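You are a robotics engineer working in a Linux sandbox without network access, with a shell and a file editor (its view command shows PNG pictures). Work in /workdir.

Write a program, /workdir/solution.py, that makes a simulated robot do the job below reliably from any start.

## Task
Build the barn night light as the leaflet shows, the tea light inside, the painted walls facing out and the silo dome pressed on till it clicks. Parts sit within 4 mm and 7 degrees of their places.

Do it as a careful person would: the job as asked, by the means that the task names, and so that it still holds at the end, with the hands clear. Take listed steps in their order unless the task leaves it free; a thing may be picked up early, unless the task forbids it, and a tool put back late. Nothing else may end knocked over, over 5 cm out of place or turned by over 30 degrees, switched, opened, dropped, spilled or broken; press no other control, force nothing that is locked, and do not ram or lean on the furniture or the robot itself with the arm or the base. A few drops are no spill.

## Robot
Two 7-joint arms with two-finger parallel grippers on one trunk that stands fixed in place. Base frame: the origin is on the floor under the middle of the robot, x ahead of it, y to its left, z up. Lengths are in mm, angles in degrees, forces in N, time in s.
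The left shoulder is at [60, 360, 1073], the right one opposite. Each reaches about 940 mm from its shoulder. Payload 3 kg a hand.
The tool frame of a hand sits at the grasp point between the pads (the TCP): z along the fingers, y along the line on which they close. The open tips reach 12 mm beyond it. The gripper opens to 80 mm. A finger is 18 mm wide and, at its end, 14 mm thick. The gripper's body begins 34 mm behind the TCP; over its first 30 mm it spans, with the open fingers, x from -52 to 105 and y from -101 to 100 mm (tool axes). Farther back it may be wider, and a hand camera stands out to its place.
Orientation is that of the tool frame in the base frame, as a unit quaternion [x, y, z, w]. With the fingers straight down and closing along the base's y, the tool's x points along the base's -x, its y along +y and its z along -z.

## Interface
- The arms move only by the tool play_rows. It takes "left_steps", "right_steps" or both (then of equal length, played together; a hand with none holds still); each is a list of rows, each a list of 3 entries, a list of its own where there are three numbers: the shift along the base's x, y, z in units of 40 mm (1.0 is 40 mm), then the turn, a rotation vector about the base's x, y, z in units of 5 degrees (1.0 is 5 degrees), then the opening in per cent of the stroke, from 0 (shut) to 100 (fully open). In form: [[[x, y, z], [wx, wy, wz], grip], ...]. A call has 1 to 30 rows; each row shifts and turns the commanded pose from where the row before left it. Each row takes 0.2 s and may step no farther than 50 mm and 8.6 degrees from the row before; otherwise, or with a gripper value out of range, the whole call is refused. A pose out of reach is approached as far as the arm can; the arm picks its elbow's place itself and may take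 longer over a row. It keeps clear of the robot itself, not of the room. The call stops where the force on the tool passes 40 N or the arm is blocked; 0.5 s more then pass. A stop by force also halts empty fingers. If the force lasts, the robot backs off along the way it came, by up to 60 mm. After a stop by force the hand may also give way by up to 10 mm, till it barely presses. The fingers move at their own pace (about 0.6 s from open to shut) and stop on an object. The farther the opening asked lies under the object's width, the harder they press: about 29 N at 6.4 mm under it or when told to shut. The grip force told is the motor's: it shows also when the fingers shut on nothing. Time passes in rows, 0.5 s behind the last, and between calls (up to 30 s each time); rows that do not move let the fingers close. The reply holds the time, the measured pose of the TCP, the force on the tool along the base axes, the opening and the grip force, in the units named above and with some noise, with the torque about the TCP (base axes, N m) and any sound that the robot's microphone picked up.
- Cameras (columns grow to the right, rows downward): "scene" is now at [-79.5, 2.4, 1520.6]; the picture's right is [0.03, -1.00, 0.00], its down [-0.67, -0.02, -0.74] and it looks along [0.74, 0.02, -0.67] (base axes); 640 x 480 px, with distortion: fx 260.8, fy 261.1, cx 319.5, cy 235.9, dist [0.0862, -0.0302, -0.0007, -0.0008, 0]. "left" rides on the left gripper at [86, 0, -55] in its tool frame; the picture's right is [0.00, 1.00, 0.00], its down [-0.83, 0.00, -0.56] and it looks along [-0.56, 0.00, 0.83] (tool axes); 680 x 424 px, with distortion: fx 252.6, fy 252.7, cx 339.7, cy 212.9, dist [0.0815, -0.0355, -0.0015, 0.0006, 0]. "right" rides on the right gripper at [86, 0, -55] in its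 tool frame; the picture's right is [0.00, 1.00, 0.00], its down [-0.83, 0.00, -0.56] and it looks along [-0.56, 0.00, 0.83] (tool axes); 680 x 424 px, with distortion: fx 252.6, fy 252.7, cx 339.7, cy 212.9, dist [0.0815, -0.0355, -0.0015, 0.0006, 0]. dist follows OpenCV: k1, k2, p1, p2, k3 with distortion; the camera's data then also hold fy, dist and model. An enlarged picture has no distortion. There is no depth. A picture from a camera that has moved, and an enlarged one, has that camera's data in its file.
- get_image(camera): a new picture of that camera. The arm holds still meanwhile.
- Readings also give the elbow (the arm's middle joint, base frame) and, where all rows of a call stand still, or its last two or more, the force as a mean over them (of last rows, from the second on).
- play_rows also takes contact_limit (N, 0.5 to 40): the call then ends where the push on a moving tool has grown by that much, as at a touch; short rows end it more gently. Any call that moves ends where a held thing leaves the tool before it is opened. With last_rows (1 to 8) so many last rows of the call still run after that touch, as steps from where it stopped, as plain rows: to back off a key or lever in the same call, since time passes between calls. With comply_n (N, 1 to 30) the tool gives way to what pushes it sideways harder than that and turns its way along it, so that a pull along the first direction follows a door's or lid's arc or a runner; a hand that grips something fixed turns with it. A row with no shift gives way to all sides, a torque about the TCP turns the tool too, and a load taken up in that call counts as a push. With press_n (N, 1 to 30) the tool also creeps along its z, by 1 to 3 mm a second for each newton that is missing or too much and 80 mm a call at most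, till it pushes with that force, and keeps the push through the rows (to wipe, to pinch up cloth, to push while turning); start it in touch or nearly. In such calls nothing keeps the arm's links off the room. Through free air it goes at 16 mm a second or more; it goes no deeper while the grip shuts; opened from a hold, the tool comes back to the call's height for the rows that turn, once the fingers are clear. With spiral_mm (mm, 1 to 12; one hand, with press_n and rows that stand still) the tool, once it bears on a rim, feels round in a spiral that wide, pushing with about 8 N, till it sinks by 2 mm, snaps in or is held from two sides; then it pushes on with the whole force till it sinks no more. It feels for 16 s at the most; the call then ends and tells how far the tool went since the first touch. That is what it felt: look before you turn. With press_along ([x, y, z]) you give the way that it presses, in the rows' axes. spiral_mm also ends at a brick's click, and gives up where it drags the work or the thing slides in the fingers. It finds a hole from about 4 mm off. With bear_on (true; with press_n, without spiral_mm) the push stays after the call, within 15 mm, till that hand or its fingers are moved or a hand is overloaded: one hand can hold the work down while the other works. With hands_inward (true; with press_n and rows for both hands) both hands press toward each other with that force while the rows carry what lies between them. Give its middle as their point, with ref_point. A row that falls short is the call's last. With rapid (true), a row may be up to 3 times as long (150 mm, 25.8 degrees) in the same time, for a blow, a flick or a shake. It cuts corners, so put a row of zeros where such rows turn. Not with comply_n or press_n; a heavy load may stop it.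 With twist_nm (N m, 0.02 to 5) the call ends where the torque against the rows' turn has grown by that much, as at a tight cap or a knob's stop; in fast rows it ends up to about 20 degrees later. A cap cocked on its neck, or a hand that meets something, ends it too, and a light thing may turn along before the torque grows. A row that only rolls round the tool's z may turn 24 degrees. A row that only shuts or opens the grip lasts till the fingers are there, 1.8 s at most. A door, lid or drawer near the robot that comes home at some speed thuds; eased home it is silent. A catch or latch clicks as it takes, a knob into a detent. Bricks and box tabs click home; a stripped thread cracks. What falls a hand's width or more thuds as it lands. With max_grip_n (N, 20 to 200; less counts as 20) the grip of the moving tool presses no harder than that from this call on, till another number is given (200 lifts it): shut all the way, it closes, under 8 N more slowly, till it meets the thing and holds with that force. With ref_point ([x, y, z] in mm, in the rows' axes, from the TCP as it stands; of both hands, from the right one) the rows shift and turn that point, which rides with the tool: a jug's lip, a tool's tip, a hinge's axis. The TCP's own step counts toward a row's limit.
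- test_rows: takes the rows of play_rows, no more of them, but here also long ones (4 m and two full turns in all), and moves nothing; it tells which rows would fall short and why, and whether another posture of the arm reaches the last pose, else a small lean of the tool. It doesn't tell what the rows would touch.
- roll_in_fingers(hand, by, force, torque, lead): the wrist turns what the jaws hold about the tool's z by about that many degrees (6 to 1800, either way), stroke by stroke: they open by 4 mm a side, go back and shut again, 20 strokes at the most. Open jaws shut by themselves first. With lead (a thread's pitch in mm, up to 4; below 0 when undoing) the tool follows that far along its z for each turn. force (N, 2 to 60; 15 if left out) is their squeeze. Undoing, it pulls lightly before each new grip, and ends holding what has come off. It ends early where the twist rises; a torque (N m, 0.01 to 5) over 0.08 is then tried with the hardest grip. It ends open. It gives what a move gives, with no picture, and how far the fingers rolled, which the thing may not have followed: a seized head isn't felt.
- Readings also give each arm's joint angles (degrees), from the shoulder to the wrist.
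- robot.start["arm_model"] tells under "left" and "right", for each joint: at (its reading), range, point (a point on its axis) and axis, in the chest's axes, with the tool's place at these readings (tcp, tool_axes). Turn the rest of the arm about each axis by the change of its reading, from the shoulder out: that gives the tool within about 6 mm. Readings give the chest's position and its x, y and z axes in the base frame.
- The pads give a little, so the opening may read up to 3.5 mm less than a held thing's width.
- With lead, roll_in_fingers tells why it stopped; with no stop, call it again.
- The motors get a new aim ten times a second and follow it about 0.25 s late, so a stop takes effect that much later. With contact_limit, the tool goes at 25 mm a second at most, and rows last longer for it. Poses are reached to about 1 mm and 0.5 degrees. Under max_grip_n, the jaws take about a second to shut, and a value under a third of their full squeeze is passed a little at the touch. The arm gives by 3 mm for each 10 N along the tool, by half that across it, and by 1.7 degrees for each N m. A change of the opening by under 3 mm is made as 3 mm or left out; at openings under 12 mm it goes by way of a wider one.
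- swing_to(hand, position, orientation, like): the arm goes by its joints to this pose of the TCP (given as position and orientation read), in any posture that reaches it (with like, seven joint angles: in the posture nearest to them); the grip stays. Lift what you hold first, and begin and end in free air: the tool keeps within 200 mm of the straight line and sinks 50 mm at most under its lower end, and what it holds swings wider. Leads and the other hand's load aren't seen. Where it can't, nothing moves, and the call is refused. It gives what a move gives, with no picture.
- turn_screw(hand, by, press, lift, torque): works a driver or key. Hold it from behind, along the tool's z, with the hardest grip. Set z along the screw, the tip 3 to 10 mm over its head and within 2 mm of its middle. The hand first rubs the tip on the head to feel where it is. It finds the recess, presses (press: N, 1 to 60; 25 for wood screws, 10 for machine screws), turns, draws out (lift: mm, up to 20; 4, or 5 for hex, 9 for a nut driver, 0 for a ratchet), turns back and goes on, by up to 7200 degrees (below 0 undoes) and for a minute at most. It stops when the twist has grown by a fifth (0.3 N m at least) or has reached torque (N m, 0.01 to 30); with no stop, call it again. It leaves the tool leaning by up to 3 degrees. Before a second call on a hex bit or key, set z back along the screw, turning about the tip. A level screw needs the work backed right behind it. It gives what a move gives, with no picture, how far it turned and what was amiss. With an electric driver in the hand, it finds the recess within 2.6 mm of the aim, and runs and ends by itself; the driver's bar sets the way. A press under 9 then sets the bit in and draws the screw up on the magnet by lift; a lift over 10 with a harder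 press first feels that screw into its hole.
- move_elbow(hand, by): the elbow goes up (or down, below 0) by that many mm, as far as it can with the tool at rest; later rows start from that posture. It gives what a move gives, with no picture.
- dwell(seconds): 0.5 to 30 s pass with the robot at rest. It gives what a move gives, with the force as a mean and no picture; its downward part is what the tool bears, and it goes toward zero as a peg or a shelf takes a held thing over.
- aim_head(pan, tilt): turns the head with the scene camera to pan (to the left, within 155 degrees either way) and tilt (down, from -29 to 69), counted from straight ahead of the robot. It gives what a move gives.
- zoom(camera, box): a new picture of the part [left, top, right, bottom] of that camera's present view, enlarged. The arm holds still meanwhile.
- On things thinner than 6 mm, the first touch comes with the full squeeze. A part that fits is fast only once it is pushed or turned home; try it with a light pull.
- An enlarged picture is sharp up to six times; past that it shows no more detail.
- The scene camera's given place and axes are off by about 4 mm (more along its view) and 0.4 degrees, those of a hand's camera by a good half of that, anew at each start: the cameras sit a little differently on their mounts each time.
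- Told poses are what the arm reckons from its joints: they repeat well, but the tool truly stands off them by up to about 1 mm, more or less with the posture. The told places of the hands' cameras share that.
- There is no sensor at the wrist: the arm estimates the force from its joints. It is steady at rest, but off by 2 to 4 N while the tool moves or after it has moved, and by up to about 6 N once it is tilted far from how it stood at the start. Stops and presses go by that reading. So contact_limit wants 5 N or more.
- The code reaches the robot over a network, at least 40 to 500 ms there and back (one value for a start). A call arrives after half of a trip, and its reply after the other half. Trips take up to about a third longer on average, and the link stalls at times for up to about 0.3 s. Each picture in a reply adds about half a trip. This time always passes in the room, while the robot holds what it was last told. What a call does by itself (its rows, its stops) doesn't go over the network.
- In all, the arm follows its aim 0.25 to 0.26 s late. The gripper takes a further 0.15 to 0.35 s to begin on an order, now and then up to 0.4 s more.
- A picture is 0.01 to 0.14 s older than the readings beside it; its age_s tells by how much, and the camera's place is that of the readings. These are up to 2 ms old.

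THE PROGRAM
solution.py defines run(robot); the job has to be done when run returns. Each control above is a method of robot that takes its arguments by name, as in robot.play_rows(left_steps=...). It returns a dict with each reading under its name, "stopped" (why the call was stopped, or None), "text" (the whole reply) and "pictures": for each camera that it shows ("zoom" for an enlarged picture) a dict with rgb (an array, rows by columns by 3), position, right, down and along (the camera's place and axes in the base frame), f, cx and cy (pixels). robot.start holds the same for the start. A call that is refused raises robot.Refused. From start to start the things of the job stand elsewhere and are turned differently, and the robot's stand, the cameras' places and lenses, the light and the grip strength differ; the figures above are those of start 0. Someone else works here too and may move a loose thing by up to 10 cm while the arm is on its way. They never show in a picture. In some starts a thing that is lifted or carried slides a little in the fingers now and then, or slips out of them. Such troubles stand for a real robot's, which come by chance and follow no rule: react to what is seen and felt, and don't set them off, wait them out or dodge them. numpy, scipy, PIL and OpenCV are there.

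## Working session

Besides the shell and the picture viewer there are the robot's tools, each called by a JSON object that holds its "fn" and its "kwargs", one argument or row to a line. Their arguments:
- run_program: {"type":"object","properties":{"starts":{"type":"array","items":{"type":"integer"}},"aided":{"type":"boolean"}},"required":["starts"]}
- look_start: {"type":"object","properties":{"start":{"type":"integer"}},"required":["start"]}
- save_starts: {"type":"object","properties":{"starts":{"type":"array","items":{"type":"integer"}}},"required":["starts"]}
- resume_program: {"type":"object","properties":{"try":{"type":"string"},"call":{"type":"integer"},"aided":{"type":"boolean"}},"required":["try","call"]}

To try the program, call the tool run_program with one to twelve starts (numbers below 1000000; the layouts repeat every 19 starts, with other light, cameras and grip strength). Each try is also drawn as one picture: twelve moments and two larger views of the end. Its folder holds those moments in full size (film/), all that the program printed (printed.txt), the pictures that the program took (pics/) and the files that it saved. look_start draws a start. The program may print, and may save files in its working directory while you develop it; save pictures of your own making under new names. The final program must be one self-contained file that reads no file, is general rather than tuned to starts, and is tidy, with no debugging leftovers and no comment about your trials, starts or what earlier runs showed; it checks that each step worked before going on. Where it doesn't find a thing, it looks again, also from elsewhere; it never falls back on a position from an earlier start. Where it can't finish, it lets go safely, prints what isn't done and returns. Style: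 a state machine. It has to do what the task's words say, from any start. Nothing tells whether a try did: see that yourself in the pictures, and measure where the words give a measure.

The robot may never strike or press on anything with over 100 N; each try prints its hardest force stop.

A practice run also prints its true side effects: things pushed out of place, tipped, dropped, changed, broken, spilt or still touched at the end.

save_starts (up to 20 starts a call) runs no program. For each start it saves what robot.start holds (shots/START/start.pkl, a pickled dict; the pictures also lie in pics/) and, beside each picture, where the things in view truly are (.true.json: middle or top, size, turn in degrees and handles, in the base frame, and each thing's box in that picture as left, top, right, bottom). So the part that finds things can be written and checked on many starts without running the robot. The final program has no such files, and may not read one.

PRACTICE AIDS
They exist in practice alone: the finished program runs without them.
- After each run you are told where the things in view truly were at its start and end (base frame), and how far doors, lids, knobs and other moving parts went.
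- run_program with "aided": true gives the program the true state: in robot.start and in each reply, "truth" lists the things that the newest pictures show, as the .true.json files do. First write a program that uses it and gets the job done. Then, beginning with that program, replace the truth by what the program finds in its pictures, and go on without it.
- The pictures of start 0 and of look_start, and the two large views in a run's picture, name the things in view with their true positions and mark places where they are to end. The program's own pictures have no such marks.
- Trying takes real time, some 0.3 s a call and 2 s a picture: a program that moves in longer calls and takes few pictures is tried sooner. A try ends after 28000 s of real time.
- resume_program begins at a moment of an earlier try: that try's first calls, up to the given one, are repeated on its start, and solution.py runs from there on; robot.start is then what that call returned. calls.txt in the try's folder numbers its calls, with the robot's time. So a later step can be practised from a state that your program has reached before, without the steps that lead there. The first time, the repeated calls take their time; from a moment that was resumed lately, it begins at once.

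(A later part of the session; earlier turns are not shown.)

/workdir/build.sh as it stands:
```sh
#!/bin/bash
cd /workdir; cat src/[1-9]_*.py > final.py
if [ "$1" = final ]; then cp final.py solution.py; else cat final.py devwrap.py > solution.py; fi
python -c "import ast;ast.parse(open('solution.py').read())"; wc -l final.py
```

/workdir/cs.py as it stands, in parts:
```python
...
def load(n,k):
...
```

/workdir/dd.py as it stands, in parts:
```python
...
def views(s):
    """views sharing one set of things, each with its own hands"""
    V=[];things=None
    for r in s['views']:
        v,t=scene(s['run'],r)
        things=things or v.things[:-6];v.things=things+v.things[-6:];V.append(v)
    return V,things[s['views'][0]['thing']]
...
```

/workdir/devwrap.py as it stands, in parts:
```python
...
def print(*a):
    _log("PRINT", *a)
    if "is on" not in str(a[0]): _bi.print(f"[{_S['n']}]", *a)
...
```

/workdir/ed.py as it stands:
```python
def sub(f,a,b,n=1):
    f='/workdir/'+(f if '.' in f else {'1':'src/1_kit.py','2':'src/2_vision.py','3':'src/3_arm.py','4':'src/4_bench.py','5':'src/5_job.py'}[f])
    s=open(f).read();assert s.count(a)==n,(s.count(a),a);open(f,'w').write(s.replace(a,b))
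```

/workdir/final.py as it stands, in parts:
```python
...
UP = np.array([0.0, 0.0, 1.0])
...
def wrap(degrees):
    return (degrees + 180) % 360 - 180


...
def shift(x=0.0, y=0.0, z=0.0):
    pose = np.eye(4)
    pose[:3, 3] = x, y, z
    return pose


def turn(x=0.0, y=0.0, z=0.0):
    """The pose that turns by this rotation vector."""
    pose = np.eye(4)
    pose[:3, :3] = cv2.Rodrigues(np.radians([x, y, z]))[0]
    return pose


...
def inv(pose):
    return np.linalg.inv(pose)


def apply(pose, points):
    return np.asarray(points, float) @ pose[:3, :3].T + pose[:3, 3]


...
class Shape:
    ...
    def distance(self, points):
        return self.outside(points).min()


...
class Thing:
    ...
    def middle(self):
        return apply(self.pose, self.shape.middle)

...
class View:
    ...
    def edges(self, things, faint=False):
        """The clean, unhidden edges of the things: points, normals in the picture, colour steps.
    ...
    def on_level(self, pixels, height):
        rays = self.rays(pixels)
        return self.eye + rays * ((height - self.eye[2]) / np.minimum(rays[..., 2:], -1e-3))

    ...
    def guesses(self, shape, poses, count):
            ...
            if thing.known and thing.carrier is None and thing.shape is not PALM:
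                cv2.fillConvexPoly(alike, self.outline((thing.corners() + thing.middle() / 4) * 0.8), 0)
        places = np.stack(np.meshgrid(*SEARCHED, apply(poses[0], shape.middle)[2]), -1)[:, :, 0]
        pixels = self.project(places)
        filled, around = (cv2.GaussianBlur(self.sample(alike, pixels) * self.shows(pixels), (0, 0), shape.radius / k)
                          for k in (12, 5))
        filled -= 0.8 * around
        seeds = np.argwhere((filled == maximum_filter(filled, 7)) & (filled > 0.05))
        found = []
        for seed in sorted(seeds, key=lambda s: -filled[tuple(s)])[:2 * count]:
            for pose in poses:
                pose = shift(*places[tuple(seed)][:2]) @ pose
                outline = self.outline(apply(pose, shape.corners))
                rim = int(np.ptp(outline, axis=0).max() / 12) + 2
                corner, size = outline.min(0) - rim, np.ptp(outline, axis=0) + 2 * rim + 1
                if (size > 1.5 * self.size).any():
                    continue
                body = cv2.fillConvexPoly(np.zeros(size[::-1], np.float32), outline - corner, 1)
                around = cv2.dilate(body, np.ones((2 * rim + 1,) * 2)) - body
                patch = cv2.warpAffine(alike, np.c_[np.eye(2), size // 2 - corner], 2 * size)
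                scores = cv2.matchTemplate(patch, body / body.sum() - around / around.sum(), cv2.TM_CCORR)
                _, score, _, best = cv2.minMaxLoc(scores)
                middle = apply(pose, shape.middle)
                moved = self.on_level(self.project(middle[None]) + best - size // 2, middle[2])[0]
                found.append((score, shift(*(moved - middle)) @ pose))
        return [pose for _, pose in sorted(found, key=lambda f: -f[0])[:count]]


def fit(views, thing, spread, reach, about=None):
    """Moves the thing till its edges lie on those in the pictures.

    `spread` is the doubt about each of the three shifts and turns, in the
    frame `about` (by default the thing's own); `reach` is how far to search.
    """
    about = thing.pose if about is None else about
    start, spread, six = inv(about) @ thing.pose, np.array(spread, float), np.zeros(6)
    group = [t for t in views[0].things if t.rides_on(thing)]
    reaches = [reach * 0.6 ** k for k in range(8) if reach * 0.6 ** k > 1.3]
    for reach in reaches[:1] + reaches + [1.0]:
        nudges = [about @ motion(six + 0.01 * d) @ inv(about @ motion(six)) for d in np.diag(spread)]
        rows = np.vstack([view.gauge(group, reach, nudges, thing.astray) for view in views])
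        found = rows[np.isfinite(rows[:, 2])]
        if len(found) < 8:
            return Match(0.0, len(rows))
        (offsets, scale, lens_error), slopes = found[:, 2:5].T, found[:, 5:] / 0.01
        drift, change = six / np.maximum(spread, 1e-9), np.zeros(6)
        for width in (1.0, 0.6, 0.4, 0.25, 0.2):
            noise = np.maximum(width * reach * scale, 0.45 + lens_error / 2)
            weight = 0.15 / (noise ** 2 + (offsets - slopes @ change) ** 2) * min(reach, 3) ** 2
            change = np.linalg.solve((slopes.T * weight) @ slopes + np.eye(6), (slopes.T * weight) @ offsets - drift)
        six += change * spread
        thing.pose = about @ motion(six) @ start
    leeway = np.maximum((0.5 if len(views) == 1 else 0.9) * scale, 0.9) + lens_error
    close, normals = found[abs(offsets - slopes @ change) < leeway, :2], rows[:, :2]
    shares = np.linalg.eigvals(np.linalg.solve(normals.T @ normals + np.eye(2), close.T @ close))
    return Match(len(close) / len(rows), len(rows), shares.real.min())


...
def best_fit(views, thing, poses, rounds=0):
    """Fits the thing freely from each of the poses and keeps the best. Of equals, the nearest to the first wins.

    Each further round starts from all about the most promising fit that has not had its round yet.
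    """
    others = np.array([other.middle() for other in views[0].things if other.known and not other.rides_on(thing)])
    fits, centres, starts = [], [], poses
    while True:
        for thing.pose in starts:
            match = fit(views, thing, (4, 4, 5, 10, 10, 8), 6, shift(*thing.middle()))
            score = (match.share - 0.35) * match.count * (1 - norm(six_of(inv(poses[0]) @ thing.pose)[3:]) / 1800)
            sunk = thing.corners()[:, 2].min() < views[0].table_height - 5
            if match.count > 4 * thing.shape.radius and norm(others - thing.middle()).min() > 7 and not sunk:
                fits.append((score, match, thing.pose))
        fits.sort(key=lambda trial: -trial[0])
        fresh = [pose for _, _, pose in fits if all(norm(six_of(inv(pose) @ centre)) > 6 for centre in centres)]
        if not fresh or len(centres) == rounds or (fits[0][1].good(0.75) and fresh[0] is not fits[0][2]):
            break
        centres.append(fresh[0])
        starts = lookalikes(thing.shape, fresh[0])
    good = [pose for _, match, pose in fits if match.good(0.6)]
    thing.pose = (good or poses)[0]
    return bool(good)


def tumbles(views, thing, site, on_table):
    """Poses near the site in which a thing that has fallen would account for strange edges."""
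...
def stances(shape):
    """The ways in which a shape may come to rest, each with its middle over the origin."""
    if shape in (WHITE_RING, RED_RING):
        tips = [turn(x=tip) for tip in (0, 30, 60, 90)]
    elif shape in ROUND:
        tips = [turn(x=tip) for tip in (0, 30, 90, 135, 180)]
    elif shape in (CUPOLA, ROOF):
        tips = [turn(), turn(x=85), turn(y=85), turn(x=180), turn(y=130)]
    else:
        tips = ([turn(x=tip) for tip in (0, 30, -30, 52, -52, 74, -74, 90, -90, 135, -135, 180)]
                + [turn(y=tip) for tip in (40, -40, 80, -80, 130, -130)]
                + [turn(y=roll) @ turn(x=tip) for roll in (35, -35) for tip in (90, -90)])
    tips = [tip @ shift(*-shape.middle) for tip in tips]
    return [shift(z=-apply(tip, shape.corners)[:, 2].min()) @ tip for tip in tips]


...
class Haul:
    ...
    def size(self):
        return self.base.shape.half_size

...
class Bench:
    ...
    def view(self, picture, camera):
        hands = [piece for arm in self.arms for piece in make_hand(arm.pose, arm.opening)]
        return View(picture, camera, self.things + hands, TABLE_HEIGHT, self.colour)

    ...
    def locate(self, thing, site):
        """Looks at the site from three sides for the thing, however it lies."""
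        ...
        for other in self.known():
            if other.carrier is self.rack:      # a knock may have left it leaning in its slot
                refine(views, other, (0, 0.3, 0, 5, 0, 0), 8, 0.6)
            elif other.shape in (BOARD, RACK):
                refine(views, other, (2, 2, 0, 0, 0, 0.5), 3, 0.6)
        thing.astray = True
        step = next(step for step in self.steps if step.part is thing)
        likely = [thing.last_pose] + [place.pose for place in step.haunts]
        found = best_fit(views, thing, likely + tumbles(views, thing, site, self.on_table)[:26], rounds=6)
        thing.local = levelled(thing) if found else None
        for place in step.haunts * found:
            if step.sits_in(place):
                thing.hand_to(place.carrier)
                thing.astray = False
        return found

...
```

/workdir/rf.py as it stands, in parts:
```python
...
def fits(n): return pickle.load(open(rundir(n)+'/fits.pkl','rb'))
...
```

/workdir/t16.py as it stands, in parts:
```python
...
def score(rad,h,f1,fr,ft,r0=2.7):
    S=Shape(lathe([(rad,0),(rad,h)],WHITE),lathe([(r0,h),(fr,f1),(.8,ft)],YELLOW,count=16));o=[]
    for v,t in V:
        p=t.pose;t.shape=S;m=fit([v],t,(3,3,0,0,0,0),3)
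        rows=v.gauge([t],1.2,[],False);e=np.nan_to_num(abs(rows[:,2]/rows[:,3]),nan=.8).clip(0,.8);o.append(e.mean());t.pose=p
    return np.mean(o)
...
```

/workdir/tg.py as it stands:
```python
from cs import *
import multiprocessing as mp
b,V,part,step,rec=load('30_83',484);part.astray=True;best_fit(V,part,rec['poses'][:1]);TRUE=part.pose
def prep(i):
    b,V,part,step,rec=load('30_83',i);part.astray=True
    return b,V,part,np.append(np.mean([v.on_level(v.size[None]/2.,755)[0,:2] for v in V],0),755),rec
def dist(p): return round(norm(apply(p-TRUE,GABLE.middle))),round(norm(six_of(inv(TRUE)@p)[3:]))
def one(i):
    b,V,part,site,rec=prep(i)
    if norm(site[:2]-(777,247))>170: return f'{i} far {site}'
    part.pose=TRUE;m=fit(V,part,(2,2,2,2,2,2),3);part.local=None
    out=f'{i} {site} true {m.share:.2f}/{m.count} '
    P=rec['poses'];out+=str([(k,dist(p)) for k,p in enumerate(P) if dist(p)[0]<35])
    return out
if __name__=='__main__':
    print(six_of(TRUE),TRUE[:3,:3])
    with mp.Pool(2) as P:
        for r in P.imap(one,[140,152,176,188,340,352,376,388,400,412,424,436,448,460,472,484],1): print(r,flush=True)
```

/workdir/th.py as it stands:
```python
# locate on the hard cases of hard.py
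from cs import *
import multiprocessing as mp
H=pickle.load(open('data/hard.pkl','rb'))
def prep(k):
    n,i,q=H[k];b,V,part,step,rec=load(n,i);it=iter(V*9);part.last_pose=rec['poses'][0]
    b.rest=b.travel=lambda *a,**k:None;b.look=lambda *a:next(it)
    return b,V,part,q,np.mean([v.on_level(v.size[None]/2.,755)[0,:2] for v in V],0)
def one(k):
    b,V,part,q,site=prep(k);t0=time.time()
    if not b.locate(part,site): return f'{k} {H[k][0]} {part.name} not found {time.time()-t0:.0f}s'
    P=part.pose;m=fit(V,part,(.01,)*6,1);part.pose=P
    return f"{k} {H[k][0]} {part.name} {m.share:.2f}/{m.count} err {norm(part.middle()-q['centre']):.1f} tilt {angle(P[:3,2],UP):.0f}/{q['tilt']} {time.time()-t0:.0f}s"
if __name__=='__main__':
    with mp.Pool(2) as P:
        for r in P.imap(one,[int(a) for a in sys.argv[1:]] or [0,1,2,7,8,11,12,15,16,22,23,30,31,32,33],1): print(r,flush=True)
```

View /workdir/m.png

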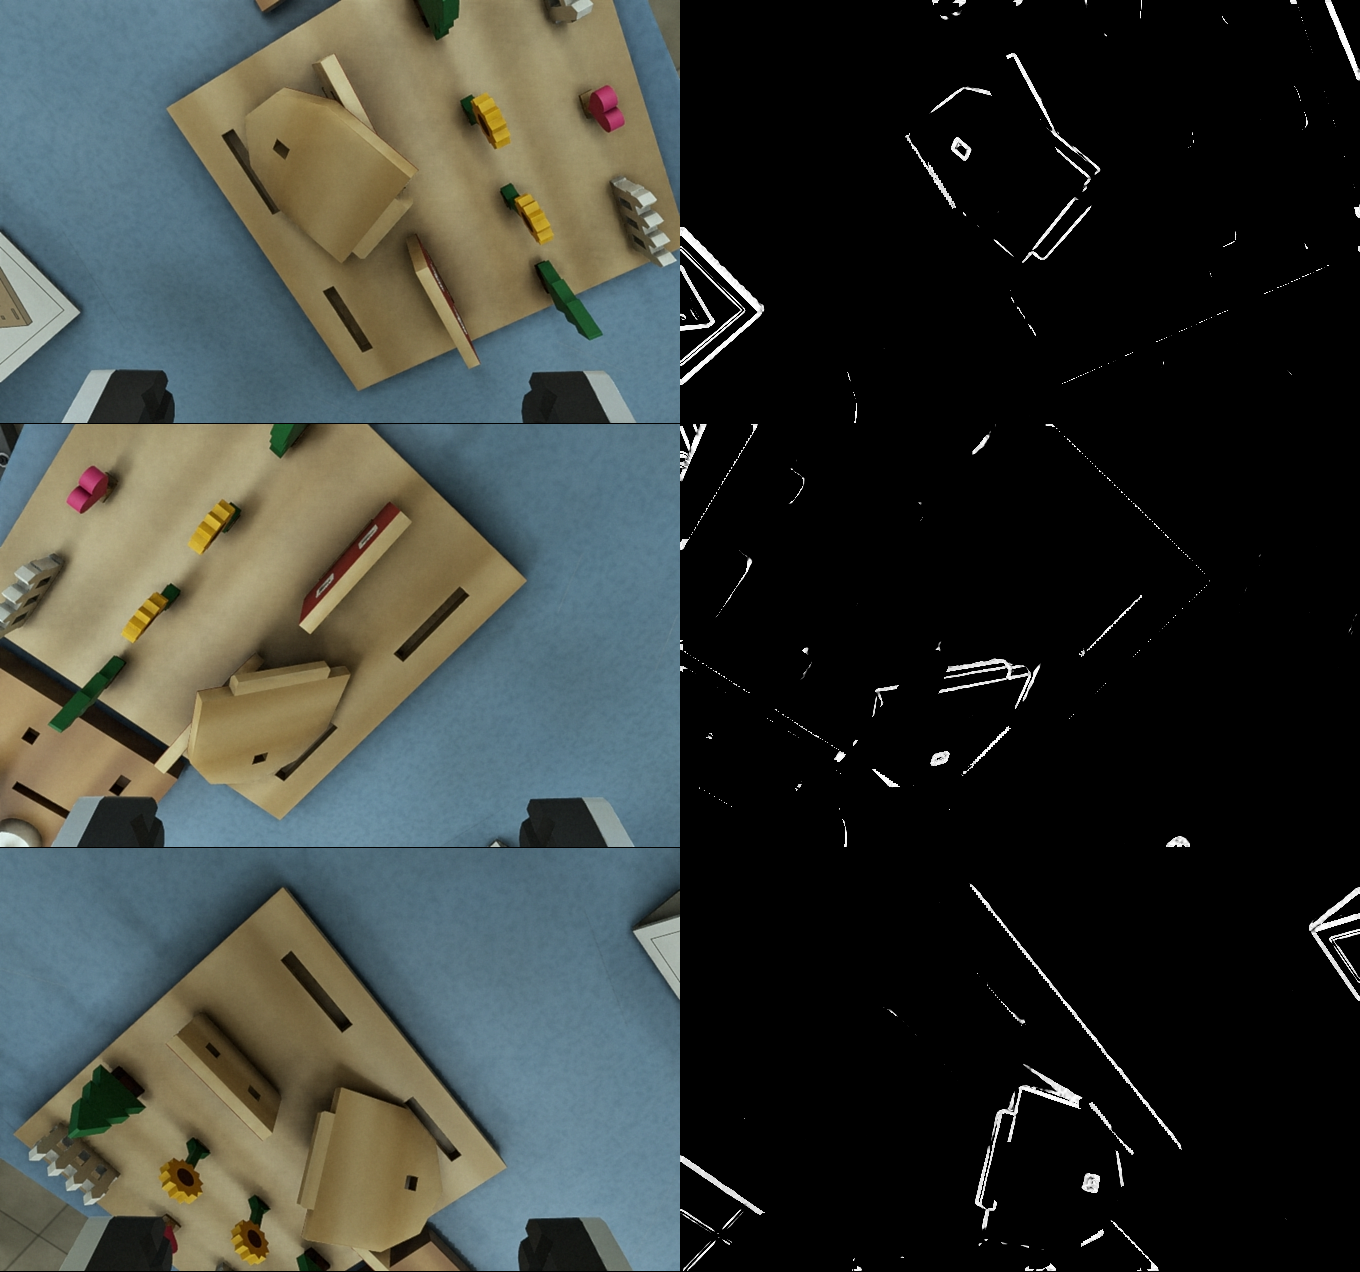

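```bash
cd /workdir; export OMP_NUM_THREADS=1; python - <<'E'
from ed import sub
sub('2','''    found = []
    for seed, stance in itertools.product([site] + [places[tuple(s)] for s in seeds[:5]], stances(thing.shape)):
        trials = []
        slabs = [t.shape.distance(apply(inv(t.pose), seed[None]) * (1, 1, 0) - UP * 9) for t in views[0].things[:2]]
        levels = [0] * int(min(slabs) > -8) + [19] * int(min(slabs) < 25)
        for level, yaw in itertools.product(levels, range(0, 360, 12)):
            thing.local = shift(*seed[:2], views[0].table_height + level) @ turn(z=yaw) @ stance
            votes = sum(view.votes(edges, thing, shifts) for view, edges in zip(views, maps))
            trials.append((votes.max(), yaw, shift(*shifts[votes.argmax()]) @ thing.local))
        trials.sort(key=lambda trial: -trial[0])
        found += trials[:1] + [trial for trial in trials if abs(wrap(trial[1] - trials[0][1])) > 50][:1]
    thing.local = None
    return [pose for _, _, pose in sorted(found, key=lambda trial: -trial[0])]
''','''    for edges in maps:
        edges[:, [0, -1]] = edges[:, :, [0, -1]] = 0    # the rim stands for all that lies outside the picture
    firsts, others = [], []
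    for seed in [site] + [places[tuple(seed)] for seed in seeds[:5]]:
        slabs = [t.shape.distance(apply(inv(t.pose), seed[None]) * (1, 1, 0) - UP * 9) for t in views[0].things[:2]]
        levels, found = [0] * int(min(slabs) > -8) + [19] * int(min(slabs) < 25), []
        for stance in stances(thing.shape):
            trials = []
            for level, yaw in itertools.product(levels, range(0, 360, 12)):
                thing.local = shift(*seed[:2], views[0].table_height + level) @ turn(z=yaw) @ stance
                votes = sum(view.votes(edges, thing, shifts) for view, edges in zip(views, maps))
                trials.append((votes.max(), yaw, shift(*shifts[votes.argmax()]) @ thing.local))
            trials = best_first(trials)
            found += trials[:1] + [trial for trial in trials if abs(wrap(trial[1] - trials[0][1])) > 50][:1]
        firsts += best_first(found)[:3]
        others += best_first(found)[3:]
    thing.local = None
    return [pose for _, _, pose in firsts + best_first(others)[:20]]
''')
sub('2','''def fit(views, thing, spread, reach, about=None):''','''def best_first(trials):
    """Sorts tuples that begin with a score."""
    return sorted(trials, key=lambda trial: -trial[0])


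def fit(views, thing, spread, reach, about=None):''')
sub('2','''        fits.sort(key=lambda trial: -trial[0])
''','''        fits = best_first(fits)
''')
sub('2','''sorted(found, key=lambda f: -f[0])[:count]''','''best_first(found)[:count]''')
sub('2','''(0, 30, -30, 52, -52, 74, -74, 90, -90, 135, -135, 180)''','''(0, 30, -30, 52, -52, 74, -74, 90, -90, 112, -112, 138, -138, 180)''')
sub('4','''tumbles(views, thing, site, self.on_table)[:26]''','''tumbles(views, thing, site, self.on_table)''')
E
./build.sh; cat > tg3.py <<'E'
from tg import *
def two(a):
    n,i=a;b,V,part,step,rec=load(n,i);it=iter(V*9);part.last_pose=rec['poses'][0];t0=time.time()
    b.rest=b.travel=lambda *a,**k:None;b.look=lambda *a:next(it)
    site=np.mean([v.on_level(v.size[None]/2.,755)[0,:2] for v in V],0)
    if not b.locate(part,site): return f'{a} not found {time.time()-t0:.0f}s'
    return f'{a} {part.middle()} {dist(part.pose)} {time.time()-t0:.0f}s'
if __name__=='__main__':
    with mp.Pool(2) as P:
        for r in P.imap(two,[('30_83',i) for i in (140,152,188,388,448,472,164,236,272)]+[('29_75',210)],1): print(r,flush=True)
E
timeout 570 python tg3.py
```

```text
2129 final.py
('30_83', 140) [777.31 248.17 790.63] (1, 1) 42s
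('30_83', 152) [777.38 248.14 790.61] (1, 0) 28s
('30_83', 188) not found 62s
('30_83', 388) [777.3  247.75 790.53] (1, 1) 50s
('30_83', 448) [777.32 248.08 790.48] (1, 0) 33s
('30_83', 472) not found 58s
('30_83', 164) not found 52s
('30_83', 236) not found 32s
('30_83', 272) [ 991.88 -167.24  799.67] (467, 110) 31s
('29_75', 210) [685.38 145.15 779.99] (151, 152) 45s
```

```bash
cd /workdir; export OMP_NUM_THREADS=1; timeout 550 python fake.py 3 2>&1 | tail -2; (python th.py > data/th.txt 2>&1; python tl.py > data/tl.txt 2>&1) > /dev/null 2>&1 &
```

```text
3 HAUL rack [790. 377. -66.]>[714. 401. -66.]; aside cupola r [ 616. -420.]; HAUL board [776.  23. -97.]>[652.  55. -98.]; HAUL rack [714. 401. -66.]>[782. 401. -66.]; All parts are on. {} sim 937s calls 362 cpu 11
```

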